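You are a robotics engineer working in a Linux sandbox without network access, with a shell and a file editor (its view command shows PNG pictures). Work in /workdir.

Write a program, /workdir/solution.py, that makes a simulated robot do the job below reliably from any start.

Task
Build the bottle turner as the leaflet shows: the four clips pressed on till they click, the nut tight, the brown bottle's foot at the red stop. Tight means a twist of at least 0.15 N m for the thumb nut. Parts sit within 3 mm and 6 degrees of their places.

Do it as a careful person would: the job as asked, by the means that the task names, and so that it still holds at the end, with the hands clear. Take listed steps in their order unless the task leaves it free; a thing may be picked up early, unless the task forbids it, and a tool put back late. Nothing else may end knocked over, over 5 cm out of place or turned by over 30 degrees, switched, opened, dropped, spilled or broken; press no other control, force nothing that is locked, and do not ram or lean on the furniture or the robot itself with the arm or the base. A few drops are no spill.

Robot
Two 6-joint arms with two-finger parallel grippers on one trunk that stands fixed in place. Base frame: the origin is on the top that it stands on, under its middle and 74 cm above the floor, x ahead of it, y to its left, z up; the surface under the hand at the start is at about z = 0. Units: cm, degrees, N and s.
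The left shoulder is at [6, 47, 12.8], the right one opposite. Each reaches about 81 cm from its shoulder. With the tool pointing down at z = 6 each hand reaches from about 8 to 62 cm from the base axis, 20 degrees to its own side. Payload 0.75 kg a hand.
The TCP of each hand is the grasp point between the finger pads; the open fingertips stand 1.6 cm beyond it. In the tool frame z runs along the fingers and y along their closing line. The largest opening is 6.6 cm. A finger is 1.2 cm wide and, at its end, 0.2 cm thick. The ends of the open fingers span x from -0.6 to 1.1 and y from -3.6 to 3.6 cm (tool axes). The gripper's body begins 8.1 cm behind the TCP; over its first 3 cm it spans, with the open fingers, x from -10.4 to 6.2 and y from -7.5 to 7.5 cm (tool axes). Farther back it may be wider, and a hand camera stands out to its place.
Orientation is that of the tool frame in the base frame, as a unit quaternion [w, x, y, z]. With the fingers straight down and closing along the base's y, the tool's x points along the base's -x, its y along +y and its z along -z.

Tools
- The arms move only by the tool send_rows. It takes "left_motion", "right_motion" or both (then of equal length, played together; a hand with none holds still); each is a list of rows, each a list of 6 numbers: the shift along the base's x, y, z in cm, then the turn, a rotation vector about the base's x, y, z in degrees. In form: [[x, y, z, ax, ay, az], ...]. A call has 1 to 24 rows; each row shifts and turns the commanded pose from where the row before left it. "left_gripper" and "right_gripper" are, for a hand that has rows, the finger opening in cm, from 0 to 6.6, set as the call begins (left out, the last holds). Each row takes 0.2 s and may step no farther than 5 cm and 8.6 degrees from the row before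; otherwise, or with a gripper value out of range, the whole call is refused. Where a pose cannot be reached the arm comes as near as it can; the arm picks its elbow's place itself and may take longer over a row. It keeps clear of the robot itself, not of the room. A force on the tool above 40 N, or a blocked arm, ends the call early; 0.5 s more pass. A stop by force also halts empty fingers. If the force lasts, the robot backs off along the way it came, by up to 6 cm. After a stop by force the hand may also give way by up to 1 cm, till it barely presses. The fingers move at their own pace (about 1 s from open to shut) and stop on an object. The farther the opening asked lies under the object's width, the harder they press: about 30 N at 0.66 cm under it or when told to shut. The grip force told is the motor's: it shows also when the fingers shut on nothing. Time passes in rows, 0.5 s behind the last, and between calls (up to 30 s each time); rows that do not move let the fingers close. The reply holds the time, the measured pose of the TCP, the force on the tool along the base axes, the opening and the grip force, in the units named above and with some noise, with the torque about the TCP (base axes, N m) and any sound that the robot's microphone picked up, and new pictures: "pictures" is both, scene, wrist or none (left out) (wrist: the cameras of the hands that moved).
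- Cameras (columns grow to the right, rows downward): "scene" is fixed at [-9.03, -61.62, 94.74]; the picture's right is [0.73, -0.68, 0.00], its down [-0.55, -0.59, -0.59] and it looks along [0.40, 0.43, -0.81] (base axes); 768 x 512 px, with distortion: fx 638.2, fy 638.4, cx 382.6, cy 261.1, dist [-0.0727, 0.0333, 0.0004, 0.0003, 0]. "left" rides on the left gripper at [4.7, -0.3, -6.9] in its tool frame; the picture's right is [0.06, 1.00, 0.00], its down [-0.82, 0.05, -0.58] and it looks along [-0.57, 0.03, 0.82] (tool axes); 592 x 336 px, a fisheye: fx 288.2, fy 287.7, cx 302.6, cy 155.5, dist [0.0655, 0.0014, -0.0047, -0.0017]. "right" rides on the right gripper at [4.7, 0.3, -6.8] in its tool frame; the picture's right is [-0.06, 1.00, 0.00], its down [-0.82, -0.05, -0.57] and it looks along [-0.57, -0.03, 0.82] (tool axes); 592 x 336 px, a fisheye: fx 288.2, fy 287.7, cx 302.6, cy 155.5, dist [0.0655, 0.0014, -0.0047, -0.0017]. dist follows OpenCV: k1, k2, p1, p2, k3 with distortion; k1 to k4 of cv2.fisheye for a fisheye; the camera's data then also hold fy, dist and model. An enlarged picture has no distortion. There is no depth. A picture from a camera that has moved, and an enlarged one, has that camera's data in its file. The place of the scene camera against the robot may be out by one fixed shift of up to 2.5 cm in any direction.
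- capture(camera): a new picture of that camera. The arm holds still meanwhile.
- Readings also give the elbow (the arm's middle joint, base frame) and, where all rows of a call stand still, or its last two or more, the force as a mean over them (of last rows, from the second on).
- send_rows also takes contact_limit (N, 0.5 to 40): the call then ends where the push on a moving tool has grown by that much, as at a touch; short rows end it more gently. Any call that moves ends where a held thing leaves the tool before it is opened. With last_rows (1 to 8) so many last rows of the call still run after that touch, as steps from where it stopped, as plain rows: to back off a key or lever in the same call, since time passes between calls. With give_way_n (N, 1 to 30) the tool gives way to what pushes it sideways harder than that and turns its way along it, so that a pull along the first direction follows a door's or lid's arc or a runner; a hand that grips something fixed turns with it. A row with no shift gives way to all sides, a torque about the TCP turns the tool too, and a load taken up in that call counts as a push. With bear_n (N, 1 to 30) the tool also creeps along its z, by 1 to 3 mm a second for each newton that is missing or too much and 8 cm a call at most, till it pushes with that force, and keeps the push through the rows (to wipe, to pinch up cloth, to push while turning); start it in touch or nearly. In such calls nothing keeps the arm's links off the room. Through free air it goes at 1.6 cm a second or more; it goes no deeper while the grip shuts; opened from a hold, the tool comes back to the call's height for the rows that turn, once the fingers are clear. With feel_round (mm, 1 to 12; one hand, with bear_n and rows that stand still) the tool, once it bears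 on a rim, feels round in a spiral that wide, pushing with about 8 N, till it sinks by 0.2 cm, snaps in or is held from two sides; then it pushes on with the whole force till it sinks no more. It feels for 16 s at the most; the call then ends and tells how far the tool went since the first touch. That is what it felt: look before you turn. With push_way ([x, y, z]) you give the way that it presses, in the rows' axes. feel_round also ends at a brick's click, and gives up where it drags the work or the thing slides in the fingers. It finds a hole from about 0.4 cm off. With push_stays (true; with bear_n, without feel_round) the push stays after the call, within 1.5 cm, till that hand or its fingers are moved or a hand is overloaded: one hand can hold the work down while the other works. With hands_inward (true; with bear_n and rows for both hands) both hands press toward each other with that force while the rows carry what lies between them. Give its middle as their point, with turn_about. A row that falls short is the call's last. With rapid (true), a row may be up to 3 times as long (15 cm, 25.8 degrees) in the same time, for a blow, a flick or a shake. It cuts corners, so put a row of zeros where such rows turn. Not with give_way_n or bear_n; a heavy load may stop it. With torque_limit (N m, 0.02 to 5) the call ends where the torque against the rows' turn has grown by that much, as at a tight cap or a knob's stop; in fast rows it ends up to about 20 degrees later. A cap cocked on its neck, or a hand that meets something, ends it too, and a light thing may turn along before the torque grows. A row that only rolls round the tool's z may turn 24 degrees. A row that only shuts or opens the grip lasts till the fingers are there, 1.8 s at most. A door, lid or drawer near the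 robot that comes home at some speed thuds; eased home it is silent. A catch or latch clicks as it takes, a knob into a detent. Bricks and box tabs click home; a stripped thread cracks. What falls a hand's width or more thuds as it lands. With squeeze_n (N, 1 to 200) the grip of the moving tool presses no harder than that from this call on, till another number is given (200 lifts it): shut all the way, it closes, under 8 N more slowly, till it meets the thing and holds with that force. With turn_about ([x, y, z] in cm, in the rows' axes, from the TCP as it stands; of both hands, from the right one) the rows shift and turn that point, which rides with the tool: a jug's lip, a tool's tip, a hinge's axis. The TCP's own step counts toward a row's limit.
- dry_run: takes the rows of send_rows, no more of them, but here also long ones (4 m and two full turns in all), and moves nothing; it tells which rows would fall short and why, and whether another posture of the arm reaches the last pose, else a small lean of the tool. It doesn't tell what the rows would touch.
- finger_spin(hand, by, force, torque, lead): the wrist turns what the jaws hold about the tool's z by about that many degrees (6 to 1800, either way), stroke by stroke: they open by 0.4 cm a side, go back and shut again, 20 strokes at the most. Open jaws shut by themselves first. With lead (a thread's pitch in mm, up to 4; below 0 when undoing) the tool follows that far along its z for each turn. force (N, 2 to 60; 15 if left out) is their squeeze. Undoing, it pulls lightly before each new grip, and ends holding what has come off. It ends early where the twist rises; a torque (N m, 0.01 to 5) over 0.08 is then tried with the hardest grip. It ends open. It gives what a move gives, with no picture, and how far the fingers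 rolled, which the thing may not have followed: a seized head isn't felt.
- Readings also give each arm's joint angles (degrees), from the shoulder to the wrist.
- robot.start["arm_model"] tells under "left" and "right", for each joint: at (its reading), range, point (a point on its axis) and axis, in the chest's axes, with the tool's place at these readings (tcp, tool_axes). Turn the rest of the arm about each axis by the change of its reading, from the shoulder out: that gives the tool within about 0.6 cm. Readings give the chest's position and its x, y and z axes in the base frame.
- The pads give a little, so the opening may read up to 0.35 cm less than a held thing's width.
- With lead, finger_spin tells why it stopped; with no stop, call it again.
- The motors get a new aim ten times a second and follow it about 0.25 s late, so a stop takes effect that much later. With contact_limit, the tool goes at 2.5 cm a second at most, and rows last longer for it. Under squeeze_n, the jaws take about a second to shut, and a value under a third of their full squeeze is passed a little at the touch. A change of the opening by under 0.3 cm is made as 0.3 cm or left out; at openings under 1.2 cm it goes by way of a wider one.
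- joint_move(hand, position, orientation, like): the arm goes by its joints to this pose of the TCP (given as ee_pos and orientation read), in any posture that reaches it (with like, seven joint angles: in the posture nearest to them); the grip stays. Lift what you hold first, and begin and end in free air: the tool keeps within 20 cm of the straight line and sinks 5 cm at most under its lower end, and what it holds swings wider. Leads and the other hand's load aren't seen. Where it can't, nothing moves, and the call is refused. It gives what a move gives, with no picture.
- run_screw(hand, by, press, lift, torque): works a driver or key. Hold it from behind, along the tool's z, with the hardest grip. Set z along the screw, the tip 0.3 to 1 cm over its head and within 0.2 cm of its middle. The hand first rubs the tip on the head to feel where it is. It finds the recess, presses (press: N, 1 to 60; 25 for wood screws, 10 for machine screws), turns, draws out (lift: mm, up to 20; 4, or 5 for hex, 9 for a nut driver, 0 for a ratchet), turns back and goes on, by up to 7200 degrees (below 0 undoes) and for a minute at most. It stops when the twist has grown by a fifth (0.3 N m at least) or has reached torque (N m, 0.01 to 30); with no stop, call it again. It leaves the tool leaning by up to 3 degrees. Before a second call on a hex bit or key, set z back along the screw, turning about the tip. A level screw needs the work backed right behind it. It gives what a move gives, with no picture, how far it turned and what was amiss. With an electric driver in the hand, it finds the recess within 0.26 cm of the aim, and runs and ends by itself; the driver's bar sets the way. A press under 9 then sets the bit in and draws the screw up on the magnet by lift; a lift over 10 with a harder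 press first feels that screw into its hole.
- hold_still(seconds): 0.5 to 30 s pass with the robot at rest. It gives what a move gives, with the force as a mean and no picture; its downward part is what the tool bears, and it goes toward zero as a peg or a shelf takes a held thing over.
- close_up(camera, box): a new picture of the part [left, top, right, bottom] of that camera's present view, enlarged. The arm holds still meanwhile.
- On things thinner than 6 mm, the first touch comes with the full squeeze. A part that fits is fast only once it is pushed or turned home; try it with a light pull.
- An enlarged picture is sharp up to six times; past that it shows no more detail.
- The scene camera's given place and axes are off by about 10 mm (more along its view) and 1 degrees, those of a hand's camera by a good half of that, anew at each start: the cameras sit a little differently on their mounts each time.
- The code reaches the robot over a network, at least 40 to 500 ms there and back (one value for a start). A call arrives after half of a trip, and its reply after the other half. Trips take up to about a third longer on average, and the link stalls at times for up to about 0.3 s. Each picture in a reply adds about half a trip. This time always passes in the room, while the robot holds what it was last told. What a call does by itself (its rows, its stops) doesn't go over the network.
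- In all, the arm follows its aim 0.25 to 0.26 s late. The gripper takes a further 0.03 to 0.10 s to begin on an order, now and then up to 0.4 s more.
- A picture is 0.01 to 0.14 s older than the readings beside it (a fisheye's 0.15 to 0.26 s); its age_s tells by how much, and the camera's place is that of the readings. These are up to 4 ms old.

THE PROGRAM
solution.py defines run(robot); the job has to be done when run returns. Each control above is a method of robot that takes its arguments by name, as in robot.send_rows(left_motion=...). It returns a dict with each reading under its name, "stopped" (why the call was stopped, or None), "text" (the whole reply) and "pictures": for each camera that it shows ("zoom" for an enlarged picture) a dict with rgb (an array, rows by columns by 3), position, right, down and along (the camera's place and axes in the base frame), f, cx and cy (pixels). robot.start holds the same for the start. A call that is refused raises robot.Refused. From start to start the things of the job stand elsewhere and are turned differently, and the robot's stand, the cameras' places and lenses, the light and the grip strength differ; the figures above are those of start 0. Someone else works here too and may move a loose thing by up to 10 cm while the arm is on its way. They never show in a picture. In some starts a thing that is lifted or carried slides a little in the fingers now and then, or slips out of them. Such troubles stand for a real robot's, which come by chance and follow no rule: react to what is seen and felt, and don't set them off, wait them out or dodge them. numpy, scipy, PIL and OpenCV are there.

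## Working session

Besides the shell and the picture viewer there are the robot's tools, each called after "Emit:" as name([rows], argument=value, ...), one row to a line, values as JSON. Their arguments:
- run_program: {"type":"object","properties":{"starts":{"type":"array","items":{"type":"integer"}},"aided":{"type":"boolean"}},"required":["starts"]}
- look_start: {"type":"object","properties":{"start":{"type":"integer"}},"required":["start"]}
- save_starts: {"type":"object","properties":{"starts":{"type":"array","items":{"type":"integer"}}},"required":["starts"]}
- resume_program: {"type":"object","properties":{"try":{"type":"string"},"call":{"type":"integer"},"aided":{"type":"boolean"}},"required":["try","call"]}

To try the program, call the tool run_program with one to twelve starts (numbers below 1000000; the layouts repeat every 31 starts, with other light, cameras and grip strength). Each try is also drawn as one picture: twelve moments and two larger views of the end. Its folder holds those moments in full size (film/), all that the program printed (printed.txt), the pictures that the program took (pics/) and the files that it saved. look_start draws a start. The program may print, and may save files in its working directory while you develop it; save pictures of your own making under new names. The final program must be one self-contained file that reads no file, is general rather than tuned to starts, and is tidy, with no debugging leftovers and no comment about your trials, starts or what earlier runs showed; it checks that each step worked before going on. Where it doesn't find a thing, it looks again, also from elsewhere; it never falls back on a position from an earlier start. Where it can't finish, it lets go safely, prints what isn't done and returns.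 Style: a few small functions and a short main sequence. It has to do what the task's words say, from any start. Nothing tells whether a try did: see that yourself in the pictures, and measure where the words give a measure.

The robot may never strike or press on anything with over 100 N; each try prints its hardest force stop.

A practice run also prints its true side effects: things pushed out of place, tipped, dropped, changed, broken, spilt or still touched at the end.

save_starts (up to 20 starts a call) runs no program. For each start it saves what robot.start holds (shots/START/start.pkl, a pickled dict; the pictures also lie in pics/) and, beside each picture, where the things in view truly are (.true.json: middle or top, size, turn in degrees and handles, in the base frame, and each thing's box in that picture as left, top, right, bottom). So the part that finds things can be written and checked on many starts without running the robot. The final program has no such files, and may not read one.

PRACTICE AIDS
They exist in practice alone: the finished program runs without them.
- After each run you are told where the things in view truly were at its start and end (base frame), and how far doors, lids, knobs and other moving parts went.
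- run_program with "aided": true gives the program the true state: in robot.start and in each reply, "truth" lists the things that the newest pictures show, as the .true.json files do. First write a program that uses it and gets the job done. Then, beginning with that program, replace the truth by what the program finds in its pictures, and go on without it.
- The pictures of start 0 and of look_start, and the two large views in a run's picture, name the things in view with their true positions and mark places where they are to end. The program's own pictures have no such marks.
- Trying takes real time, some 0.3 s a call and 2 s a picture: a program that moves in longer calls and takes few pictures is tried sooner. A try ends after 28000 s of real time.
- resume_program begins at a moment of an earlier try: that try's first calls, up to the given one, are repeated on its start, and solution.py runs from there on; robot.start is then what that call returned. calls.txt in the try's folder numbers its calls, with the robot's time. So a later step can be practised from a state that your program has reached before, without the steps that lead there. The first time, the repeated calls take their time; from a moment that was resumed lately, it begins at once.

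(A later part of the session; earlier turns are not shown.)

```bash
cd /workdir && wc -l src/*.py && cat src/a_geometry.py src/b_vision.py
```

```text
  157 src/a_geometry.py
  195 src/b_vision.py
   80 src/c_parts.py
  109 src/d_arm.py
   32 src/e_find.py
   88 src/f_hand.py
  114 src/g_bench.py
  104 src/h_survey.py
  103 src/i_work.py
  982 total
from functools import lru_cache
from itertools import product

import cv2
import numpy as np
from scipy.optimize import least_squares
from scipy.spatial.transform import Rotation

# ---------------------------------------------------------------- geometry (cm, degrees)


def unit(v):
    v = np.asarray(v, float)
    return v / np.maximum(np.linalg.norm(v, axis=-1, keepdims=True), 1e-12)


def frame(shift=(0, 0, 0), turn=(0, 0, 0)):
    pose = np.eye(4)
    pose[:3, :3] = cv2.Rodrigues(np.radians(np.asarray(turn, float)))[0]
    pose[:3, 3] = shift
    return pose


def about_y(angle):
    return frame(turn=(0, angle, 0))


def about_z(angle):
    return frame(turn=(0, 0, angle))


ALONG_X = about_y(90)


def from_axes(axes, origin):
    u, _, v = np.linalg.svd(np.transpose(axes))
    pose = frame(origin)
    pose[:3, :3] = u @ v
    return pose


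def inv(pose):
    back = np.eye(4)
    back[:3, :3] = pose[:3, :3].T
    back[:3, 3] = -pose[:3, :3].T @ pose[:3, 3]
    return back


def apply(pose, points):
    return np.asarray(points, float) @ pose[:3, :3].T + pose[:3, 3]


def gap(a, b):
    """The shift and turn, in the outer axes, that take pose a to pose b."""
    turn = Rotation.from_matrix(b[:3, :3] @ a[:3, :3].T).as_rotvec(degrees=True)
    return np.r_[b[:3, 3] - a[:3, 3], turn]


def moved(pose, shift=(0, 0, 0), turn=(0, 0, 0)):
    """The pose shifted, and turned about its own origin, in the outer axes."""
    new = frame(turn=turn) @ pose
    new[:3, 3] = pose[:3, 3] + shift
    return new


def spread(pose, pivot, shift, turn):
    """Covariance, in the axes of pose, of errors that are given in the frame pivot."""
    link = inv(pose) @ pivot
    carry = np.kron(np.eye(2), link[:3, :3])
    carry[:3, 3:] = np.radians(np.cross(link[:3, 3], link[:3, :3].T).T)
    sigmas = np.r_[np.broadcast_to(shift, 3), np.broadcast_to(turn, 3)]
    return carry @ np.diag(sigmas ** 2) @ carry.T


def rect(width, depth, z, x=0, y=0, radius=0):
    angles = np.linspace(0, np.pi / 2, 5 if radius else 1)
    return np.array([[x + a * (width / 2 - radius) + radius * np.cos(t),
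                      y + b * (depth / 2 - radius) + radius * np.sin(t), z]
                     for k, (a, b) in enumerate([(1, 1), (-1, 1), (-1, -1), (1, -1)])
                     for t in angles + k * np.pi / 2])


def box(colour, low, high):
    (x, y, _), (width, depth, _) = np.add(low, high) / 2, np.subtract(high, low)
    return loft(colour, [rect(width, depth, z, x, y) for z in (low[2], high[2])])


def circle(diameter, z, x=0, y=0):
    t = np.arange(32) * np.pi / 16
    return np.c_[x + diameter / 2 * np.cos(t), y + diameter / 2 * np.sin(t), np.full(32, z)]


def loft(colour, rings, pose=np.eye(4)):
    """A stack of convex rings as (colour, edges, solids); an edge is two ends and two face normals."""
    ring = apply(pose, rings)
    ahead = np.roll(ring, -1, 1)
    side = unit(np.cross(ahead[1:] - ring[:-1], ring[1:] - ahead[:-1]))
    axis = np.tile(unit(np.cross(ring[0], ahead[0]).sum(0)), (1, ring.shape[1], 1))
    faces = np.concatenate([-axis, side, axis])
    around = np.stack([ring, ahead, faces[:-1], faces[1:]], 2)
    along = np.stack([ring[:-1], ring[1:], side, np.roll(side, 1, 1)], 2)
    solids = []
    for k, normals in enumerate(side):
        normals = np.r_[normals, axis[0, :1], -axis[0, :1]]
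        solids.append((normals, (normals @ np.r_[ring[k], ring[k + 1]].T).max(1)))
    return colour, np.r_[around.reshape(-1, 4, 3), along.reshape(-1, 4, 3)], solids


def turned(colour, profile, pose=np.eye(4)):
    return loft(colour, [circle(diameter, z) for diameter, z in profile], pose)


def rim(colour, ring, hole=True):
    """The border of an upward face, with the colour outside it (a hole) or inside it."""
    ahead = np.roll(ring, -1, 0)
    up = np.tile([0.0, 0.0, 1.0], (len(ring), 1))
    away = unit(np.cross(up, ahead - ring)) * (1 if hole else -1)
    return colour, np.stack([ring, ahead, up, away], 1), []


def band(colour, diameter, x, way):
    """The border of a painted band round the x axis; way points off the paint."""
    ring = apply(ALONG_X, circle(diameter, x))
    return colour, np.stack([ring, np.roll(ring, -1, 0), unit(ring * [0, 1, 1]), np.tile([way, 0, 0], (32, 1))], 1), []


class Shape:
    """Convex solids, and points along their edges."""

    def __init__(self, step, *pieces):
        self.solids = [solid for piece in pieces for solid in piece[2]]
        edges = np.concatenate([piece[1] for piece in pieces])
        owner = np.concatenate([np.full(len(piece[1]), k) for k, piece in enumerate(pieces)])
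        length = np.linalg.norm(edges[:, 1] - edges[:, 0], axis=1)
        count = np.maximum(np.round(length / step), 1).astype(int)
        part = np.concatenate([(np.arange(n) + 0.5) / n for n in count])
        start, end, one, two = np.repeat(edges, count, 0).transpose(1, 0, 2)
        owner = np.repeat(owner, count)
        points = start + part[:, None] * (end - start)
        is_rim = np.array([not piece[2] for piece in pieces])[owner]
        keep = is_rim | (self.distance(points + 0.01 * one) > 1e-4) & (self.distance(points + 0.01 * two) > 1e-4)
        self.points, self.way, self.one, self.two = points[keep], unit(end - start)[keep], one[keep], two[keep]
        self.is_rim = is_rim[keep]
        self.length = np.repeat(length / count, count)[keep]
        self.colour = np.array([piece[0] for piece in pieces])[owner[keep]]
        self.low, self.high = points.min(0), points.max(0)

    def distance(self, points):
        return np.min([(points @ normals.T - limits).max(1) for normals, limits in self.solids], 0)

    def hides(self, eye, points, grow):
        hidden = np.zeros(len(points), bool)
        for normals, limits in self.solids:
            rate = (points - eye) @ normals.T
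            at = (limits + grow - normals @ eye) / np.where(rate == 0, 1e-12, rate)
            hidden |= np.where(rate < 0, at, 0).max(1, initial=0) < np.where(rate >= 0, at, 1).min(1, initial=1)
        return hidden


# ---------------------------------------------------------------- fitting shapes to pictures


def ramp(x, low, high):
    return np.clip((x - low) / (high - low), 0, 1)


TABLE = (4, 64), (-62, 62)  # the stretch of x and y that is searched

# How much a pixel looks like each material, from a = log red/green, b = log blue/green, v = log green.
COLOURS = {
    "green": lambda a, b, v: ramp(a, -0.03, -0.22) * ramp(b, 0.15, 0) * ramp(v, 5.45, 5.3),
    "orange": lambda a, b, v: ramp(a, 0.15, 0.45) * ramp(b, -0.25, -0.45),
    "red": lambda a, b, v: ramp(a, 0.5, 0.85) * ramp(b, -0.65, -0.45),
    "brown": lambda a, b, v: ramp(a + 0.25 * b, 0.15, 0.35),
    "glass": lambda a, b, v: 0.8 * ramp(a, 0.05, 0.45) + 0.7 * ramp(v, 5.2, 4.3),
    "blue": lambda a, b, v: ramp(b, 0.1, 0.3),
    "lit blue": lambda a, b, v: 2 * v + ramp(b, 0.1, 0.3),
    "yellow": lambda a, b, v: ramp(b + 0.8 * a, -0.35, -0.7),
    "wood": lambda a, b, v: ramp(b, -0.1, -0.3) * ramp(a, -0.25, -0.15) * ramp(v, 3.8, 4.4),
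    "lit wood": lambda a, b, v: 2.5 * v + 1.5 * ramp(b, -0.05, -0.25),
    "black": lambda a, b, v: ramp(v, 5.1, 4.3) * ramp(np.hypot(a - 0.05, b + 0.05), 0.6, 0.2),
    "white": lambda a, b, v: 4 * cv2.dilate(v, np.ones((3, 3))),
    "paper": lambda a, b, v: 4 * v + 2 * b,
}


def sample(image, pixels):
    flat = pixels.reshape(len(pixels), -1, 2).astype(np.float32)
    values = cv2.remap(image, flat, None, cv2.INTER_LINEAR, borderMode=cv2.BORDER_REPLICATE)
    return values.reshape(pixels.shape[:-1] + image.shape[2:])


class Picture:
    """An enlarged (pinhole) picture, its camera's pose and its colour cast."""

    def __init__(self, data, pose, cast):
        self.image = cv2.GaussianBlur(np.asarray(data["rgb"], np.float32), (0, 0), 0.7)
        self.focal, self.centre, self.pose = data["f"], np.array([data["cx"], data["cy"]]), pose
        red, green, blue = cv2.split(np.log(self.image + 6))
        self.tints = red - green - np.float32(cast[0]), blue - green - np.float32(cast[1]), green
        self.maps, self.data = {}, data

    def likeness(self, colour, blur=0):
        if (colour, blur) not in self.maps:
            self.maps[colour, blur] = (cv2.GaussianBlur(self.likeness(colour), (0, 0), blur) if blur
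                                       else COLOURS[colour](*self.tints).astype(np.float32))
        return self.maps[colour, blur]

    def project(self, points):
        local = apply(inv(self.pose), points)
        return local[..., :2] / np.maximum(local[..., 2:], 1e-3) * self.focal + self.centre

    def shows(self, points, covers=()):
        """Which points lie in the picture and behind none of the (shape, pose) covers."""
        pixels = self.project(points)
        seen = (pixels > 4).all(1) & (pixels < np.array(self.image.shape[1::-1]) - 5).all(1)
        for shape, pose in covers:
            eye = apply(inv(pose), self.pose[:3, 3])
            seen[seen] = ~shape.hides(eye, apply(inv(pose), points[seen]), 0.08)
        return seen


class Outline:
    """A shape's visible edges: pixels, outward normals, and how the pixels follow the pose."""

    def __init__(self, picture, shape, pose, covers):
        eye = apply(inv(pose), picture.pose[:3, 3])
        sight = unit(eye - shape.points)
        one, two = (shape.one * sight).sum(1), (shape.two * sight).sum(1)
        crease = (np.minimum(one, two) > 0.1) & ((shape.one * shape.two).sum(1) < 0.9)
        i = np.flatnonzero(np.where(shape.is_rim, one > 0.1, (one * two < 0) | crease) & (shape.colour != ""))
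        i = i[~shape.hides(eye, shape.points[i], -0.01)]
        shown = picture.shows(apply(pose, shape.points[i]), covers)
        self.whole, i = shown.sum() / max(len(i), 1), i[shown]
        outward = shape.two[i] + shape.one[i] * ~shape.is_rim[i, None]
        backed = shape.hides(eye, 30 * (shape.points[i] + 0.03 * outward - eye) + eye, -0.01)
        self.colour = np.where(~shape.is_rim[i] & (crease[i] | backed), "any", shape.colour[i])
        self.index, self.points, self.border = i, shape.points[i], self.colour != "any"
        self.pixels = picture.project(apply(pose, self.points))
        self.motion = np.stack([picture.project(apply(pose @ frame(d[:3], d[3:]), self.points)) - self.pixels
                                for d in np.eye(6) * 1e-3], -1) * 1e3
        along = (self.motion[..., :3] * shape.way[i, None]).sum(-1)
        self.normal = unit(along[:, ::-1] * [1, -1])
        self.normal *= np.sign(np.einsum("ni,nij,nj->n", self.normal, self.motion[..., :3], outward))[:, None]
        self.slope = np.einsum("ni,nij->nj", self.normal, self.motion)
        self.length = np.minimum(np.linalg.norm(along, axis=1) * shape.length[i], 12)

    def contrast(self, picture, pixels, width, blur=0):
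        """The fall of the material's likeness across the outline, at pixels (points by trials by 2)."""
        fall = np.zeros(pixels.shape[:2])
        for colour in set(self.colour[self.border]):
            k, image = self.colour == colour, picture.likeness(colour, blur)
            step = width * self.normal[k, None]
            fall[k] = sample(image, pixels[k] - step) - sample(image, pixels[k] + step)
        return np.clip(fall, -1, 1)

    def offsets(self, picture, reach):
        """How far the picture's edges lie from the outline, and how clear they are (over 0.5: of the right colour)."""
        steps = np.arange(-reach - 2, reach + 3)
        line = self.pixels[:, None] + steps[:, None] * self.normal[:, None]
        beside = 1.3 * self.normal[:, None, ::-1] * [1, -1]
        rgb = sum(sample(picture.image, line + k * beside) for k in (-1, 0, 1)) / 3
        steep = np.linalg.norm(rgb[:, 2:] - rgb[:, :-2], axis=2)
        peak = (steep[:, 1:-1] >= steep[:, 2:]) & (steep[:, 1:-1] >= steep[:, :-2])
        clear = peak * ramp(steep[:, 1:-1], 3, 9) * (0.5 + 0.5 * ramp(self.contrast(picture, line[:, 2:-2], 2.5), 0.08, 0.35))
        best = (clear * (1 + steep[:, 1:-1] / 300) * np.exp(-(steps[2:-2] / reach) ** 2)).argmax(1)
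        rows = np.arange(len(best))
        before, at, after = (steep[rows, best + k] for k in range(3))
        fine = 0.5 * (before - after) / np.minimum(before - 2 * at + after, -1e-6)
        return steps[best + 2] + fine.clip(-1, 1), clear[rows, best]


def likely_steps(picture, outline, cov):
    """A few pose changes within cov that put the outline on its material's borders."""
    random = np.random.default_rng(0)
    root = np.linalg.cholesky(cov)
    motion, length = outline.motion @ root, outline.length * outline.border
    loose = np.sqrt((np.square(outline.slope @ root)).sum(1).mean())
    widest = max(2, np.linalg.norm(outline.pixels.std(0)) / 4)
    trials, jitter = np.zeros((1, 6)), 1.3
    while jitter * loose > 1.5 or len(trials) == 1:
        trials = np.r_[trials, trials[random.integers(len(trials), size=700)] + jitter * random.normal(size=(700, 6))]
        width = 2 ** round(np.log2(np.clip(jitter * loose / 3, 2, min(widest, 16))))
        pixels = outline.pixels[:, None] + (motion @ trials.T).transpose(0, 2, 1)
        score = length @ outline.contrast(picture, pixels, width, width / 2) / length.sum()
        trials = trials[np.argsort(0.004 * (trials ** 2).sum(1) - score)[:20]]
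        jitter *= 0.55
    return trials[[0, 4, 19]] @ root.T


class Fit:
    """A shape's pose in a picture; share is how much of its border was found, score counts all its edges."""

    def __init__(self, picture, shape, guess, cov, covers, step, reaches):
        self.pose, self.cov = guess @ frame(step[:3], step[3:]), cov
        self.share = self.score = self.seen = self.whole = 0.0
        prior = np.linalg.inv(cov)
        for reach in reaches:
            outline = Outline(picture, shape, self.pose, covers)
            if outline.border.sum() < 8:
                return
            offset, clear = outline.offsets(picture, reach)
            drift = gap(np.eye(4), inv(guess) @ self.pose)
            weight = clear ** 2 * outline.length / max(outline.length @ outline.border, 100) * 80
            step = np.zeros(6)
            for scale in np.maximum(reach * np.array([0.7, 0.35, 0.2, 0.1]), 0.6):
                pull = outline.slope.T * weight / (1 + ((offset - outline.slope @ step) / scale) ** 2)
                self.cov = np.linalg.inv(prior + pull @ outline.slope)
                step = self.cov @ (pull @ offset - prior @ drift)
            self.pose = self.pose @ frame(step[:3], step[3:])
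        miss = abs(offset - outline.slope @ step)
        self.seen, self.whole = outline.length @ outline.border, outline.whole
        self.share = (ramp(clear, 0.5, 1) * (miss < 1.5)) @ outline.length / self.seen
        edges = (np.sqrt(clear) / (1 + miss ** 2)) @ outline.length / outline.length.sum()
        self.score = 0.35 * self.share + 0.65 * edges - 0.0015 * drift @ prior @ drift


def fit(picture, shape, guess, cov, covers=()):
    """The best fit of the shape near the guessed pose."""
    outline = Outline(picture, shape, guess, covers)
    starts = [(np.zeros(6), (3, 3, 2))]
    if outline.border.sum() >= 8:
        starts += zip(likely_steps(picture, outline, cov), [(4, 3, 3, 2), (8, 5, 3, 2), (6, 4, 3, 2)])
    return max((Fit(picture, shape, guess, cov, covers, *start) for start in starts), key=lambda found: found.score)


def places(picture, colour, size, heights, covers, count):
    """Likely (x, y, heading) of a patch of this colour and size on level planes, the best first."""
    cell = 0.25 if max(size) < 6 or colour == "white" else 0.5
    xs, ys = np.arange(*TABLE[0], cell), np.arange(*TABLE[1], cell)
    image, plan = picture.likeness(colour), 0
    if colour == "white":
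        image = ramp(image - picture.likeness(colour, 4), 0.03, 0.3)
    for height in heights:
        plane = np.stack(np.meshgrid(xs, ys, [height], indexing="ij"), -1)[:, :, 0]
        seen = picture.shows(plane[::4, ::4].reshape(-1, 3), covers).reshape(-1, len(ys[::4]))
        plan += sample(image, picture.project(plane)).clip(0, 1) * cv2.resize(np.float32(seen), plane.shape[1::-1]) / len(heights)
    reach = int((np.hypot(*size) / 2 + 1.5) / cell)
    offsets = np.stack(np.meshgrid(*[np.arange(-reach, reach + 1) * cell] * 2, [0], indexing="ij"), -1)[:, :, 0]
    headings = range(0, 180, 10) if max(size) > 4 else [0]
    scores = []
    for heading in headings:
        out = (abs(apply(about_z(-heading), offsets)[..., :2]) - np.array(size) / 2).max(-1)
        inside = (out <= 0) & ((out > -0.4) | (colour != "white"))
        around = (out > 0.5) & (out < 1.5) | (out < -1) & (colour == "white")
        scores.append(cv2.filter2D(plan, -1, inside / inside.sum() - 0.7 * around / around.sum()))
    score, found = np.max(scores, 0), []
    while len(found) < count and score.max() > 0.15:
        i, j = np.unravel_index(score.argmax(), score.shape)
        found.append((xs[i], ys[j], headings[np.argmax([s[i, j] for s in scores])]))
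        score[np.linalg.norm(plane[..., :2] - found[-1][:2], axis=2) < max(2.2, max(size) / 5)] = 0
    return found
```

```bash
cd /workdir && cat src/c_parts.py src/d_arm.py src/e_find.py src/f_hand.py
```

```text
# ---------------------------------------------------------------- the hand and the parts


def fingers(width):
    pieces = []
    for way in (1, -1):
        sections = [(-8, -2.7, 2.6, 0.9, 3.0), (-5.5, -2.8, 3.0, 0.7, 2.9), (-3, -1.86, 1.69, 0.45, 2.16),
                    (1.55, -0.21, 0.78, 0, 0.165)]
        rings = [rect(x1 - x0, y1 - y0, z, (x0 + x1) / 2, way * (width + y0 + y1) / 2) for z, x0, x1, y0, y1 in sections]
        pieces += [loft("", rings[:3]), loft("black", rings[2:])]
    return pieces


class Kind:
    """A kind of thing: its shape and colour, how it lies ready, and how it is gripped.

    symmetry is the turn about z that leaves it as it was; each grip is a point, a heading and a width;
    depth is how far it goes down into its seat; support is what it lies ready on.
    """

    def __init__(self, name, *pieces, step=0.15, colour="", rest=0, symmetry=180, grips=(), depth=1.2, support=()):
        self.name, self.shape, self.colour, self.rests = name, Shape(step, *pieces), colour, [at(rest)]
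        self.symmetry, self.grips, self.depth = symmetry, grips, depth
        self.support = support and Kind("support", *support, step=2)


def at(z, turn=(0, 0, 0)):
    return frame((0, 0, z), turn)


BLOCK_HOLES = [(3.4, 0.6), (3.4, -4.6), (-13.4, 0.6), (-13.4, -4.6)]
STAND = [turned("", [(7, -0.5), (7, 2)])]
BASE = Kind("base",
            loft("", [rect(32, 16, z, radius=0.8) for z in (0, 2.4)]),
            loft("", [rect(4.2, 3.8, z, 7.8, 5.5, 0.3) for z in (2.4, 4.6)]),
            rim("lit wood", rect(32, 16, 2.4, radius=0.8), hole=False),
            rim("lit wood", rect(4.2, 3.8, 4.6, 7.8, 5.5, 0.3), hole=False),
            *(rim("lit wood", ring) for ring in [rect(1.46, 2.26, 2.4, x, y) for x, y in BLOCK_HOLES] + [
                circle(1.48, 2.4, -11, -2), rect(9.12, 5.72, 2.4, 10, -2), rect(2.26, 1.86, 4.6, 7.8, 5.5)]),
            step=0.25, colour="wood", symmetry=360)
PEG = Kind("stop peg", turned("any", [(1.4, 0), (1.4, 5.8)]), turned("red", [(1.8, 5.8), (1.8, 8.25), (1.5, 8.4)]),
           colour="red", rest=0.5, symmetry=20, grips=[((0, 0, 6.7), 0, 1.8)], support=STAND)
BLOCK = Kind("bearing block", loft("green", [rect(1.3, 2.1, 0), rect(1.4, 2.2, 0.05), rect(1.4, 2.2, 3.8)]),
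             *(loft("green", [rect(1.4, 0.665, z, 0, way * 0.7675) for z in (3.8, 4.79)] + [rect(1.4, 0.41, 5, 0, way * 0.8)])
               for way in (1, -1)),
             colour="green", grips=[((0, 0, 3), 0, 2.2), ((0, 0, 3), 90, 1.4)])
ROLLER = Kind("roller", turned("black", [(2.65, -7.6), (2.8, -7.52), (2.8, 7.52), (2.65, 7.6)], ALONG_X),
              turned("any", [(0.8, -9.1), (0.8, 9.1)], ALONG_X),
              step=0.3, colour="black", rest=2.3, grips=[((0, 0, -0.45), 0, 2.8)], depth=2.2,
              support=[box("", (-10.5, -5, -2.3), (10.5, 5, -1.6)), box("", (7.8, -5, -1.6), (9.1, 5, 0.5)),
                       box("", (-9.1, -5, -1.6), (-7.8, 5, 0.5))])
CLIP = Kind("clip", loft("orange", [rect(1.4, 2.9, 1.1), rect(1.4, 2.9, 1.35), rect(1.3, 2.8, 1.4)]),
            box("orange", (-0.7, 1.12, 0), (0.7, 1.45, 1.1)), box("orange", (-0.7, -1.45, 0), (0.7, -1.12, 1.1)),
            colour="orange", grips=[((0, 0, 0.8), 0, 2.9)], depth=1.1)
POST = Kind("hopper post", box("brown", (-1.1, -0.9, 0), (1.1, 0.9, 11.4)),
            loft("any", [rect(1.2, 1.2, 11.4), rect(1.2, 1.2, 12.35), rect(0.9, 0.9, 12.5)]),
            turned("any", [(0.6, 12.5), (0.6, 13.4)]),
            colour="brown", rest=0.5, grips=[((0, 0, 8.5), 0, 1.8), ((0, 0, 8.5), 90, 2.2)], depth=3.4, support=STAND)
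PAN = Kind("catch pan", loft("", [rect(9, 5.6, z, radius=0.43) for z in (0, 3)]),
           rim("white", rect(9, 5.6, 3, radius=0.43), hole=False), rim("white", rect(8.44, 5.04, 3, radius=0.2)),
           colour="white", grips=[((0, 0, 2.1), 0, 5.6)])
BOTTLE = Kind("bottle",
              turned("glass", [(4.8, -10), (5.8, -9.4), (5.8, 0.9), (5.5, 1.4), (3.1, 3.7), (2.5, 8.6), (2.6, 10)], ALONG_X),
              band("blue", 5.8, 1.1, -1), band("blue", 4.3, 2.6, 1),
              step=0.3, colour="glass", rest=3.7, symmetry=360, grips=[((-2, 0, -0.5), turn, 5.8) for turn in (0, 180)],
              depth=3.7, support=[box("", (-11.5, -4, -3.7), (1, 4, -2.8))])
ARM = Kind("hopper arm", loft("blue", [rect(3, 10.7, z, radius=0.6) for z in (0, 1.2)]),
           rim("lit blue", rect(1.3, 1.3, 1.2, 0, 3.85)), rim("lit blue", circle(1.95, 1.2, 0, -3.65)),
           colour="blue", symmetry=360, grips=[((0, 2.5, 0.75), turn, 3) for turn in (90, 270)], depth=2)
NUT = Kind("thumb nut", turned("yellow", [(2.55, 0), (2.52, 1.35)]), turned("", [(1.36, 1.35), (1.36, 1.74), (0.7, 1.87)]),
           rim("any", circle(1.36, 1.7)),
           colour="yellow", symmetry=20, grips=[((0, 0, 0.85), 0, 2.5)], depth=0.8)
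HOPPER = Kind("hopper", turned("", [(1.8, 0), (1.8, 2.6)]), turned("yellow", [(2.8, 2.6), (5, 4.8), (5, 6.4)]),
              colour="yellow", rest=0.5, symmetry=20, grips=[((0, 0, 5.3), 0, 5)], depth=2, support=STAND)
LEAFLET = Kind("leaflet", loft("paper", [rect(0.2, 42.2, z) for z in (0, 30.3)], about_y(30)), step=0.5)
EASEL = Kind("easel", loft("", [rect(20, 45, 0, 8.8), rect(3, 45, 27.5, 16)]), step=3)
PEDESTAL = Kind("pedestal", turned("", [(23.2, 0), (23.2, 4), (21.5, 8), (14, 12), (12, 18)]), step=5)
POLE = Kind("pole", turned("", [(10, 0), (10, 60)]), step=20)


# ---------------------------------------------------------------- the arms


def pointing(place, heading=0, lean=0):
    """A tool pose that points down, then leans its wrist back from the heading, toward its camera."""
    return frame(place) @ about_z(heading) @ about_y(180 - lean)


def drag(joints):
    """By how many degrees each joint sags under its command, and by how many friction holds it back."""
    _, upper, elbow, twist, bend, _ = np.radians(joints)
    fore = upper + elbow
    weight = 0.92 * np.sin(upper) + 0.6 * np.sin(fore)
    sag = [0, 1.3 * weight, 0.37 * np.sin(fore), -0.5 * np.sin(twist) * np.sin(bend) * np.sin(fore),
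           0.6 * (np.cos(twist) * np.cos(bend) * np.sin(fore) + np.sin(bend) * np.cos(fore)), 0]
    return np.array(sag), np.array([0.18, 0.5 + 0.55 * abs(weight), 0.45, 0.2, 0.2, 0.2])


class Arm:
    """One arm's kinematics, and moves that allow for the friction and sag of its joints."""

    def __init__(self, robot, side):
        self.robot, self.side = robot, side
        model = robot.start["arm_model"][side]
        chain = np.array([model["point"][k] for k in (1, 3, 5)] + [model["tcp"]])
        self.shoulder = chain[0] + robot.start["chest position"]
        self.links = np.linalg.norm(np.diff(chain, axis=0), axis=1)
        self.note(robot.start)
        self.limits = np.delete(model["range"], 2, 0).T
        self.limits[:, 1:3] += self.joints[1:3] - np.array(model["at"])[[1, 3]]
        self.command, self.command_known = moved(self.reading, (0, 0, 1)), False
        self.lag = np.zeros((6, 2))  # what drag() misses: a part that is steady and one that goes with the direction
        self.doubt = np.tile(np.diag([0.15, 0.1]) ** 2, (6, 1, 1))

    def forward(self, joints):
        """The poses of the elbow, the wrist and the tool."""
        waist, shoulder, elbow, twist, bend, roll = joints
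        upper, fore, hand = (frame((0, 0, length)) for length in self.links)
        at_elbow = frame(self.shoulder) @ about_z(waist) @ about_y(shoulder) @ upper @ about_y(elbow)
        return at_elbow, at_elbow @ fore, at_elbow @ fore @ about_z(twist) @ about_y(bend) @ about_z(roll) @ hand

    def inverse(self, pose):
        """Joint angles for a tool pose; beyond its reach the arm is left straight."""
        upper, fore, hand = self.links
        wrist = pose[:3, 3] - hand * pose[:3, 2] - self.shoulder
        elbow = np.arccos(np.clip((wrist @ wrist - upper ** 2 - fore ** 2) / (2 * upper * fore), -1, 1))
        shoulder = (np.arctan2(np.hypot(*wrist[:2]), wrist[2])
                    - np.arctan2(fore * np.sin(elbow), upper + fore * np.cos(elbow)))
        waist, shoulder, elbow = np.degrees([np.arctan2(wrist[1], wrist[0]), shoulder, elbow])
        rest = (about_z(waist) @ about_y(shoulder + elbow)).T @ pose
        return np.r_[waist, shoulder, elbow, np.degrees([np.arctan2(rest[1, 2], rest[0, 2]),
                                                         np.arccos(np.clip(rest[2, 2], -1, 1)),
                                                         np.arctan2(rest[2, 1], -rest[2, 0])])]

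    def note(self, reply):
        self.reply = reply
        self.reading = frame(reply[self.side + "_ee_pos"])
        self.reading[:3, :3] = Rotation.from_quat(np.roll(reply[self.side + "_orientation"], -1)).as_matrix()
        self.joints = self.inverse(self.reading)
        self.width = reply[self.side + "_gripper_width"]

    def send(self, rows, width=None, **options):
        if width is not None:
            options[self.side + "_gripper"] = float(width)
        for first in range(0, len(rows), 24):
            motion = [[float(x) for x in row] for row in rows[first:first + 24]]
            self.note(self.robot.send_rows(**{self.side + "_motion": motion}, **options))
            for row in motion:
                self.command = moved(self.command, row[:3], row[3:])
            if self.reply["stopped"]:
                self.command, self.command_known = self.reading, "now the measured" in self.reply["stopped"]
                return
        if "bear_n" in options:
            self.command, self.command_known = moved(self.reading, (0, 0, -options["bear_n"] / 12)), False

    def pin_command(self):
        """In free air, make the commanded pose a known one again."""
        if not self.command_known:
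            pose = self.forward(self.joints - drag(self.joints)[0])[2]
            orientation = np.roll(Rotation.from_matrix(pose[:3, :3]).as_quat(), 1)
            self.note(self.robot.joint_move(hand=self.side, position=pose[:3, 3].tolist(), orientation=orientation.tolist()))
            self.command, self.command_known = pose, True

    def follow(self, path, free=True, **options):
        """Go through joint angles, each commanded ahead by the lag expected for its direction."""
        rows, command, last, way = [], self.command, self.joints, np.zeros(6)
        travel = abs(path[-1] - self.joints).max()
        self.lag[:, 0] *= 0.6 if travel > 20 else 1
        for joints in path:
            way = np.where(abs(joints - last) > 0.04, np.sign(joints - last), way)
            sag, friction = drag(joints)
            aim = joints - sag + self.lag[:, 0] + way * (friction + self.lag[:, 1])
            step = gap(command, self.forward(aim)[2])
            count = int(max(np.linalg.norm(step[:3]) / 4.9, np.linalg.norm(step[3:]) / 8.5)) + 1
            rows += [step / count] * count
            command, last = moved(command, step[:3], step[3:]), joints
        self.send(rows, **options)
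        self.doubt += np.diag([0.08 + 0.003 * min(travel, 30), 0.01]) ** 2
        if free and self.command_known and not self.reply["stopped"]:
            self.learn(way, (last - self.joints).clip(-1, 1))

    def learn(self, way, short):
        for k in np.flatnonzero(way):
            mix = np.array([1, way[k]])
            gain = self.doubt[k] @ mix / (mix @ self.doubt[k] @ mix + 0.1 ** 2)
            self.lag[k] += gain * short[k]
            self.doubt[k] -= np.outer(gain, mix @ self.doubt[k])


# ---------------------------------------------------------------- finding things


def colour_cast(data):
    """The camera's tint on the grey table: the commonest tint that is near grey."""
    red, green, blue = cv2.split(np.log(cv2.GaussianBlur(np.asarray(data["rgb"], np.float32), (0, 0), 2) + 6))
    tints = np.dstack([red - green, blue - green])[:len(green) // 2][green[:len(green) // 2] > 4.3]
    cast = np.median(tints[tints[:, 0] - tints[:, 1] < np.percentile(tints[:, 0] - tints[:, 1], 60)], 0)
    for _ in range(3):
        cast = np.median(tints[np.linalg.norm(tints - cast, axis=1) < 0.08], 0)
    return cast


def candidates(picture, kind, covers, blur, count):
    """Fits of the kind at the likely places of a picture; blur is the doubt in the camera's pose."""
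    for rest in kind.rests:
        points = apply(rest, kind.shape.points[np.isin(kind.shape.colour, [kind.colour, "lit " + kind.colour])])
        low, high = np.percentile(points, [1, 99], axis=0)
        size, middle = high - low, (high + low) / 2
        heights = middle[2] + (np.linspace(-0.25, 0.4, 4) * size[2] if size[2] > 2 * max(size[:2]) else np.zeros(1))
        for x, y, heading in places(picture, kind.colour, size[:2], heights, covers, count):
            step, doubt = (180, 4) if max(size[:2]) > 4 else (45, 14)
            guesses = [frame((x, y, 0)) @ about_z(heading + turn) @ frame(-middle * [1, 1, 0]) @ rest
                       for turn in range(0, kind.symmetry, step)]
            fits = []
            for guess in guesses:
                cov = spread(guess, frame(guess[:3, 3]), (0.5, 0.5, 0.1), (0.1, 0.1, doubt))
                support = [(kind.support.shape, guess)] if kind.support and rest is kind.rests[0] else []
                fits.append(fit(picture, kind.shape, guess, cov + spread(guess, picture.pose, 0.2 * blur, blur), covers + support))
            yield max(fits, key=lambda found: found.score)


# ---------------------------------------------------------------- the hands and their cameras


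WIDE, NEAR = [60, 0, 540, 336], [110, 0, 490, 336]  # parts of a hand camera's view
OPEN = 6.6
PAD = np.array([0.28, 0, 1.1])  # the point near the fingertips that grips
BODY = np.concatenate([np.stack(np.meshgrid(*(np.linspace(a, b, int((b - a) / 2.2) + 2) for a, b in spans)), -1).reshape(-1, 3)
                       for spans in [((-3.2, 3.2), (-8, 8), (-11.5, -7.6)), ((2.5, 6.7), (-1.7, 1.7), (-10.5, -7.4)),
                                     ((-13.5, -4), (-3.1, 3.1), (-15, -7.6)), ((-4.5, 4.5), (-3.5, 3.5), (-22, -13))]])


@lru_cache(None)
def finger_shape(width, step=0.1):
    return Shape(step, *fingers(width))


def camera_pose(data):
    return from_axes([data["right"], data["down"], data["along"]], data["position"])


class Hand(Arm):
    """An arm with its gripper and camera; its poses are corrected by the joints' offsets."""

    def __init__(self, robot, side):
        super().__init__(robot, side)
        self.sign = 1 if side == "left" else -1
        self.offsets = np.zeros(6)
        self.told_mount = self.mount = inv(self.reading) @ camera_pose(robot.start["pictures"][side])
        self.cast = self.load = self.hold = None

    @property
    def pose(self):
        return self.forward(self.joints + self.offsets)[2]

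    def solve(self, pose):
        return self.inverse(pose) - self.offsets

    def strain(self, joints):
        """A cost that grows near the joints' limits and the arm's singular postures."""
        low, high = np.maximum(self.limits[0], [-175, -175, 14, -175, 8, -175]), self.limits[1]
        room = np.minimum(joints - low, high - joints)
        return np.inf if room.min() < 2 else np.sum(np.clip(1 - room / [25, 15, 30, 25, 25, 25], 0, 1) ** 2)

    def points(self, joints, width):
        """Points on the hand and under the forearm."""
        elbow, wrist, tool = self.forward(joints + self.offsets)
        forearm = np.linspace(elbow[:3, 3], wrist[:3, 3], 12) - [0, 0, 4]
        return np.r_[apply(tool, np.r_[finger_shape(round(width, 1), 0.7).points, BODY]), forearm]

    def look(self, box=WIDE):
        data = self.robot.close_up(camera=self.side, box=box)["pictures"]["zoom"]
        self.joints = self.inverse(camera_pose(data) @ inv(self.told_mount))
        if self.cast is None:
            self.cast = colour_cast(data)
            self.find_mount(Picture(data, self.mount, self.cast))
        picture = Picture(data, self.pose @ self.mount, self.cast)
        picture.fingers = [(finger_shape(round(self.width, 1)), self.pose)]
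        return picture

    def find_mount(self, picture):
        """Measure where the camera sits against the open fingers."""
        cov = spread(np.eye(4), self.mount, (0.35, 0.35, 0.5), 0.6)
        found = max((fit(picture, finger_shape(OPEN), frame(self.mount[:3, 2] * depth), cov)
                     for depth in (-1.8, -0.9, 0, 0.9, 1.8)), key=lambda each: each.score)
        found = fit(picture, finger_shape(OPEN), found.pose, cov)
        if found.share > 0.7:
            self.mount = inv(found.pose) @ self.mount

    def grip(self, width, force=200):
        self.send(np.zeros((2, 6)), squeeze_n=force, width=width)

    def glide(self, pose, step=1.0, **options):
        """Go to a pose in a straight line."""
        start, way = self.pose, gap(self.pose, pose)
        count = int(max(np.linalg.norm(way[:3]) / step, np.linalg.norm(way[3:]) / 4)) + 1
        parts = np.minimum(np.arange(1, count + 2) / count, 1)
        self.follow([self.solve(moved(start, part * way[:3], part * way[3:])) for part in parts], **options)

    def settle(self, pose, within, point, tries=4):
        """Go to a pose, and correct it till this point of the tool stands over its place."""
        for k in range(tries):
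            miss = apply(pose, point) - apply(self.pose, point)
            if np.linalg.norm(miss * [1, 1, 0.6]) < within and abs(gap(self.pose, pose)[3:]).max() < 1:
                break
            self.glide(pose)
        print("  settle", k, apply(pose, point) - apply(self.pose, point))
```

```bash
cd /workdir && cat src/g_bench.py src/h_survey.py src/i_work.py
```

```text
# ---------------------------------------------------------------- the bench: what is where, and ways round it


WALLS = np.array([72, 73])
BACK = 6  # how far behind a grip the hand pauses to look
LEANS = range(-30, 61, 6)
DETOURS = [np.array([0, -rise, rise * pull, 0, 0, 0]) for rise in (0, 5, 10, 16, 24, 34) for pull in (0, 0.8)[:1 + (rise > 0)]]


STOCK = {BOTTLE: 1, HOPPER: 1, PEG: 1, POST: 1, ARM: 1, NUT: 1, PAN: 1, ROLLER: 2, BLOCK: 4, CLIP: 4}


class Thing:
    """pose is None while it isn't found; home is where its support stands; seat is its place on the base, once fitted."""

    def __init__(self, kind, pose=None):
        self.kind, self.pose, self.home, self.seat, self.score = kind, pose, None, None, 0


class Plan:
    """One way to carry a thing: the hand, its grip on the thing, and the thing's two poses."""

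    def __init__(self, cost, hand, thing, grasp, width, turn, goal):
        self.cost, self.hand, self.thing, self.grasp = cost, hand, thing, grasp
        self.width, self.turn, self.goal = width, turn, goal


def opening(width, play):
    return min(width + play, OPEN)


class Bench:
    def __init__(self, robot):
        self.hands = [Hand(robot, side) for side in ("left", "right")]
        self.things = [Thing(PEDESTAL, frame(hand.shoulder * [1, 1, 0])) for hand in self.hands] + [Thing(POLE, frame())]
        self.base, self.easel = Thing(BASE), Thing(EASEL)
        self.things += [self.base, self.easel] + [Thing(kind) for kind in STOCK for _ in range(STOCK[kind])]

    def loose(self, *kinds):
        return [thing for thing in self.things if thing.kind in kinds and thing.seat is None]

    def shapes(self, *skip):
        return ([(thing.kind.shape, thing.pose) for thing in self.things if thing.pose is not None and thing not in skip]
                + [(thing.kind.support.shape, thing.home) for thing in self.things if thing.home is not None])

    def shift_base(self, pose):
        self.base.pose = pose
        for thing in self.things:
            if thing.seat is not None:
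                thing.pose = pose @ thing.seat

    def covers(self, picture, *skip):
        return picture.fingers + self.shapes(*skip)

    def clearances(self, points, skip):
        """How near the points come to the table, the walls and each thing."""
        gaps = [points[:, 2].min(), (WALLS - abs(points[:, :2])).min()]
        for shape, pose in self.shapes(skip):
            local = apply(inv(pose), points)
            near = local[((local > shape.low - 4) & (local < shape.high + 4)).all(1)]
            if len(near):
                gaps.append(shape.distance(near).min())
        return np.array(gaps)

    def effort(self, hand, pose, width, rise, skip):
        """The cost of working at a tool pose: the arm's strain and the hand's nearness to things."""
        postures = [hand.solve(each) for each in (pose, pose @ at(-BACK), moved(pose, (0, 0, rise)))]
        cost = sum(hand.strain(joints) for joints in postures)
        for joints in postures:
            if cost < np.inf:
                gaps = self.clearances(hand.points(joints, width), skip)
                cost += np.sum(np.clip(1 - gaps / 1.2, 0, 1) ** 2) if gaps.min() > 0.05 else np.inf
        return cost

    def plan(self, hand, thing, goal):
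        """The easiest way for this hand to take the thing to the goal."""
        kind, best = thing.kind, Plan(np.inf, *[None] * 6)
        turns = [about_z(turn) for turn in range(0, 360, kind.symmetry)]
        for lean, (point, heading, width) in product(sorted(LEANS, key=abs), kind.grips):
            grasp, cost = pointing(point, heading, lean) @ frame(-PAD), ((lean - 3) / 30) ** 2
            if cost >= best.cost:
                continue
            puts = [self.effort(hand, goal @ turn @ grasp, opening(width, 0.8), kind.depth + 2, thing) for turn in turns]
            if cost + min(puts) >= best.cost:
                continue
            takes = [self.effort(hand, thing.pose @ turn @ grasp, opening(width, 1.6), 4, thing) for turn in turns]
            cost += min(puts) + 0.7 * min(takes)
            if cost < best.cost:
                best = Plan(cost, hand, thing, grasp, width, turns[np.argmin(takes)], goal @ turns[np.argmin(puts)])
        return best

    def swing(self, hand, pose, **options):
        """Go to a pose by the joints, in an arch that clears what is known."""
        hand.pin_command()
        start, end = hand.joints, hand.solve(pose)
        load = apply(hand.hold, hand.load.kind.shape.points[::9]) if hand.load else np.zeros((0, 3))

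        def path(detour, count):
            phase = np.linspace(0, np.pi, count + 1)[1:, None]
            return start + (1 - np.cos(phase)) / 2 * (end - start) + np.sin(phase) * detour

        def risk(detour):
            cost = 0.01 * abs(detour).sum()
            for joints in path(detour, 16)[:-1]:
                points = np.r_[hand.points(joints, hand.width), apply(hand.forward(joints + hand.offsets)[2], load)]
                gaps = self.clearances(points, hand.load)
                cost += np.sum(np.clip(1 - gaps / 4, 0, 2) ** 2 + 20 * (gaps < 0.3)) + min(hand.strain(joints), 20) / 4
            return cost

        detour = min(DETOURS, key=risk)
        count = int(np.max((abs(end - start) / 2 + abs(detour)) * np.pi / [4, 4, 5, 7, 7, 7])) + 3
        hand.follow([*path(detour, count), end], **options)


# ---------------------------------------------------------------- the survey


FAINT, CLEAR = 0.42, 0.58  # scores of a fit that may be, and of one that surely is, the thing looked for
# x, y, z, heading and lean of the left hand where it looks for things; the right hand's are their mirror image
OUTLOOKS = [(24, 28, 28, -20, -20), (37, 33, 26, 0, 15), (28, 22, 26, 25, -15), (30, 44, 26, -50, -10), (24, 10, 26, -30, -15),
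            (40, 20, 24, 10, 10), (38, 50, 24, 0, 10)]


def levelled(pose, kind):
    """The pose that a thing of this kind has when it rests there."""
    def upright(rest):
        link = pose @ inv(rest)
        heading = np.degrees(np.arctan2(link[1, 0] - link[0, 1], link[0, 0] + link[1, 1]))
        return frame((*link[:2, 3], 0), (0, 0, heading)) @ rest
    return min(map(upright, kind.rests), key=lambda each: np.linalg.norm(gap(each, pose) * [1, 1, 1, 0.05, 0.05, 0.05]))


def sight(picture, thing, covers, shift, turn, blur=0.4):
    """Fit a thing near where it is thought to be; blur is the doubt in the camera's pose."""
    cov = (spread(thing.pose, frame(thing.pose[:3, 3]), (shift, shift, 0.05), (0.2, 0.2, turn))
           + spread(thing.pose, picture.pose, 0.4 * blur, blur))
    return fit(picture, thing.kind.shape, thing.pose, cov, covers)


def outlook(hand, x, y, z, heading, lean):
    return pointing((x, hand.sign * y, z), hand.sign * heading, lean)


def calibrate(bench, views):
    """Fit the offsets of all joints, and the base's place, to views of the base."""
    def misses(x):
        base, found = frame((x[0], x[1], 0), (0, 0, x[2])), [x[3:] / np.tile([1, 0.6, 0.5, 2.5, 1, 1.7], 2)]
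        for hand, joints, tool in views:
            offsets = x[3:9] if hand.sign > 0 else x[9:]
            found.append(gap(hand.forward(joints + offsets)[2], base @ tool) / np.repeat([0.12, 0.25], 3))
        return np.concatenate(found)

    start = np.r_[gap(np.eye(4), bench.base.pose)[[0, 1, 5]], np.zeros(12)]
    result = least_squares(misses, start, loss="soft_l1", f_scale=2)
    x = result.x
    print("calib", x.round(2), np.abs(result.fun[12:]).reshape(-1, 6).max(1).round(1))
    bench.base.pose = frame((x[0], x[1], 0), (0, 0, x[2]))
    bench.hands[0].offsets, bench.hands[1].offsets = x[3:9], x[9:]


def park(bench, hand):
    bench.swing(hand, outlook(hand, 24, 40, 27, -20, 0))


def survey_base(bench):
    views, leaflets = [], []
    for hand in bench.hands:
        bench.swing(hand, outlook(hand, *OUTLOOKS[0]))
    for hand in bench.hands:
        hand.look()
        for view in [(26, 8, 26, -10, 5), (22, 2, 20, 20, 20), (33, 14, 22, -65, 15)]:
            shift = (0, 0, 0) if bench.base.pose is None else bench.base.pose[:3, 3] - [33, 0, 0]
            bench.swing(hand, moved(outlook(hand, *view), shift))
            picture = hand.look()
            found = max(candidates(picture, BASE, picture.fingers, 2.5, 2), key=lambda each: each.share, default=None)
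            print("base", hand.side, found and round(found.share, 2))
            if found and found.share > 0.6:
                views.append((hand, hand.joints, inv(found.pose) @ hand.pose))
                guess = frame((51.5, found.pose[1, 3], 0))
                leaflet = fit(picture, LEAFLET.shape, guess, spread(guess, guess, (2.5, 4, 0.5), (1, 2, 5)), picture.fingers)
                leaflets.append((leaflet.score * leaflet.whole, inv(found.pose) @ leaflet.pose))
                if bench.base.pose is None:
                    bench.base.pose, bench.easel.pose = levelled(found.pose, BASE), guess
        park(bench, hand)
    calibrate(bench, views)
    bench.easel.pose = levelled(bench.base.pose @ max(leaflets, key=lambda each: each[0])[1], EASEL)
    print("leaflet", [round(each[0], 2) for each in leaflets], gap(np.eye(4), bench.easel.pose))


def scan(bench, picture, kind):
    """Enter the loose things of this kind that the picture shows."""
    things = bench.loose(kind)
    covers = picture.fingers + [each for each in bench.shapes(*things) if not kind.support or each[0] is not kind.support.shape]
    for found in candidates(picture, kind, covers, 0.5, len(things) + 2):
        score, points = found.score * min(1, 0.35 + found.whole), apply(found.pose, kind.shape.points[::7])
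        twins = [thing for thing in things if thing.pose is not None and kind.shape.distance(apply(inv(thing.pose), points)).min() < 0]
        thing = min(twins or things, key=lambda each: each.score)
        if score > max(thing.score, FAINT):
            thing.pose, thing.score = levelled(found.pose, kind), score
            thing.home = thing.pose if kind.support else None


def search(bench, hands, kinds):
    """Look from one outlook after another till every loose thing of these kinds is found."""
    for k, view in enumerate(OUTLOOKS):
        for hand in hands:
            if k > 1 and all(thing.score > CLEAR for thing in bench.loose(*kinds)):
                return
            bench.swing(hand, outlook(hand, *view))
            picture = hand.look()
            for kind in kinds:
                if any(thing.score < 0.75 for thing in bench.loose(kind)):
                    scan(bench, picture, kind)
            print("scan", k, hand.side, [round(thing.score * 100) for thing in bench.loose(*kinds)])
            if k > 1:
                park(bench, hand)


# ---------------------------------------------------------------- taking and fitting a part


def take(bench, plan):
    """Grip the thing and lift it; False if it isn't where it was, or isn't held."""
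    hand, thing = plan.hand, plan.thing
    thing.pose = thing.pose @ plan.turn
    bench.swing(hand, thing.pose @ plan.grasp @ at(-BACK), width=opening(plan.width, 1.6))
    for backs, doubt in (((2.8, 0), 0.35), ((0,), 0.1)):
        picture = hand.look(NEAR)
        found = sight(picture, thing, bench.covers(picture, thing), doubt, 15 * doubt)
        print("see", thing.kind.name, "%.2f %.2f %d" % (found.share, found.score, found.seen), gap(thing.pose, found.pose))
        thing.pose = found.pose
        for back in backs:
            hand.settle(thing.pose @ plan.grasp @ at(-back), 0.25 if back else 0.12, PAD)
    hold = inv(hand.pose) @ thing.pose
    hand.grip(0)
    print("grip", hand.width, gap(inv(plan.grasp), hold))
    hand.load, hand.hold = thing, hold
    hand.glide(moved(hand.pose, (0, 0, 4)))
    return True


def sight_load(hand, picture):
    """Measure how the load sits in the fingers."""
    guess = hand.pose @ hand.hold
    found = fit(picture, hand.load.kind.shape, guess, spread(guess, hand.pose @ frame(PAD), (0.2, 0.1, 0.3), (1, 3, 1.5)), picture.fingers)
    print("held %.2f %.2f %d" % (found.share, found.score, found.seen), gap(hand.hold, inv(hand.pose) @ found.pose))
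    hand.hold, hand.load.pose = inv(hand.pose) @ found.pose, found.pose
    return found


DOWN = [0, 0, -1]


def height(hand, goal):
    """How far the load is above its goal."""
    return (hand.pose @ hand.hold)[2, 3] - goal[2, 3]


def lower(hand, goal, up):
    """Push the load straight down toward that height over its goal."""
    heights = np.linspace(height(hand, goal), up, int(abs(height(hand, goal) - up) / 0.35) + 2)[1:]
    hand.follow([hand.solve(moved(goal, (0, 0, each)) @ inv(hand.hold)) for each in heights], free=False)
    print("  lower %.2f" % up, gap(goal, hand.pose @ hand.hold), hand.reply[hand.side + "_ft_force"], hand.reply["stopped"], sound(hand))


def sound(hand):
    return [line for line in hand.reply["text"].split("\n") if "sound" in line or "hear" in line or "click" in line]


def feel(hand, goal, radius=4, force=10):
    hand.send(np.zeros((3, 6)), bear_n=force, feel_round=radius, push_way=DOWN)
    print("  feel", gap(goal, hand.pose @ hand.hold), hand.reply["stopped"], sound(hand))


def locate(bench, hand, picture, host):
    """Where the host of a seat appears in this picture."""
    covers = [(hand.load.kind.shape, hand.load.pose)] if hand.load else []
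    found = sight(picture, bench.base, covers + bench.covers(picture, bench.base, hand.load), 0.3, 1.5)
    print("base %.2f %.2f %d" % (found.share, found.score, found.seen), gap(bench.base.pose, found.pose))
    bench.shift_base(levelled(found.pose, BASE))
    if host is bench.base:
        return found.pose
    guess = found.pose @ host.seat
    cov = spread(guess, guess, (0.04, 0.04, 0.04), (1, 1, 1)) + spread(guess, picture.pose, 0.03, 0.1)
    found = fit(picture, host.kind.shape, guess, cov, covers + bench.covers(picture, host, hand.load))
    print("host %.2f %.2f %d" % (found.share, found.score, found.seen), gap(guess, found.pose))
    return found.pose


def put(bench, plan, host):
    hand, thing, depth = plan.hand, plan.thing, plan.thing.kind.depth
    seat = inv(host.pose) @ plan.goal
    bench.swing(hand, moved(plan.goal, (0, 0, depth + 2)) @ inv(hand.hold))
    for up in (depth + 1, depth + 0.4):
        picture = hand.look(NEAR)
        sight_load(hand, picture)
        goal = locate(bench, hand, picture, host) @ seat
        hand.settle(moved(goal, (0, 0, up)) @ inv(hand.hold), 0.2 if up > depth + 0.5 else 0.1, hand.hold[:3, 3])
    for _ in range(5):
        before = height(hand, goal)
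        lower(hand, goal, max(before - 1.1, -0.5))
        if height(hand, goal) > before - 0.65 and height(hand, goal) > 0.45:
            feel(hand, goal)
        if height(hand, goal) < 0.25:
            break
    return goal


def release(bench, plan, host, goal):
    hand, thing = plan.hand, plan.thing
    seat = inv(host.pose) @ plan.goal
    hand.follow([hand.joints] * 3, free=False, width=opening(plan.width, 0.8))
    hand.load, thing.pose, thing.seat = None, goal, inv(bench.base.pose) @ host.pose @ seat
    hand.glide(hand.pose @ at(-BACK), free=False)
    picture = hand.look(NEAR)
    thing.pose = locate(bench, hand, picture, host) @ seat
    found = fit(picture, thing.kind.shape, thing.pose, spread(thing.pose, thing.pose, (0.2, 0.2, 0.4), 2), bench.covers(picture, thing))
    print("final %.2f %.2f %d" % (found.share, found.score, found.seen), gap(np.eye(4), inv(thing.pose) @ found.pose))
    thing.pose = bench.base.pose @ thing.seat
```

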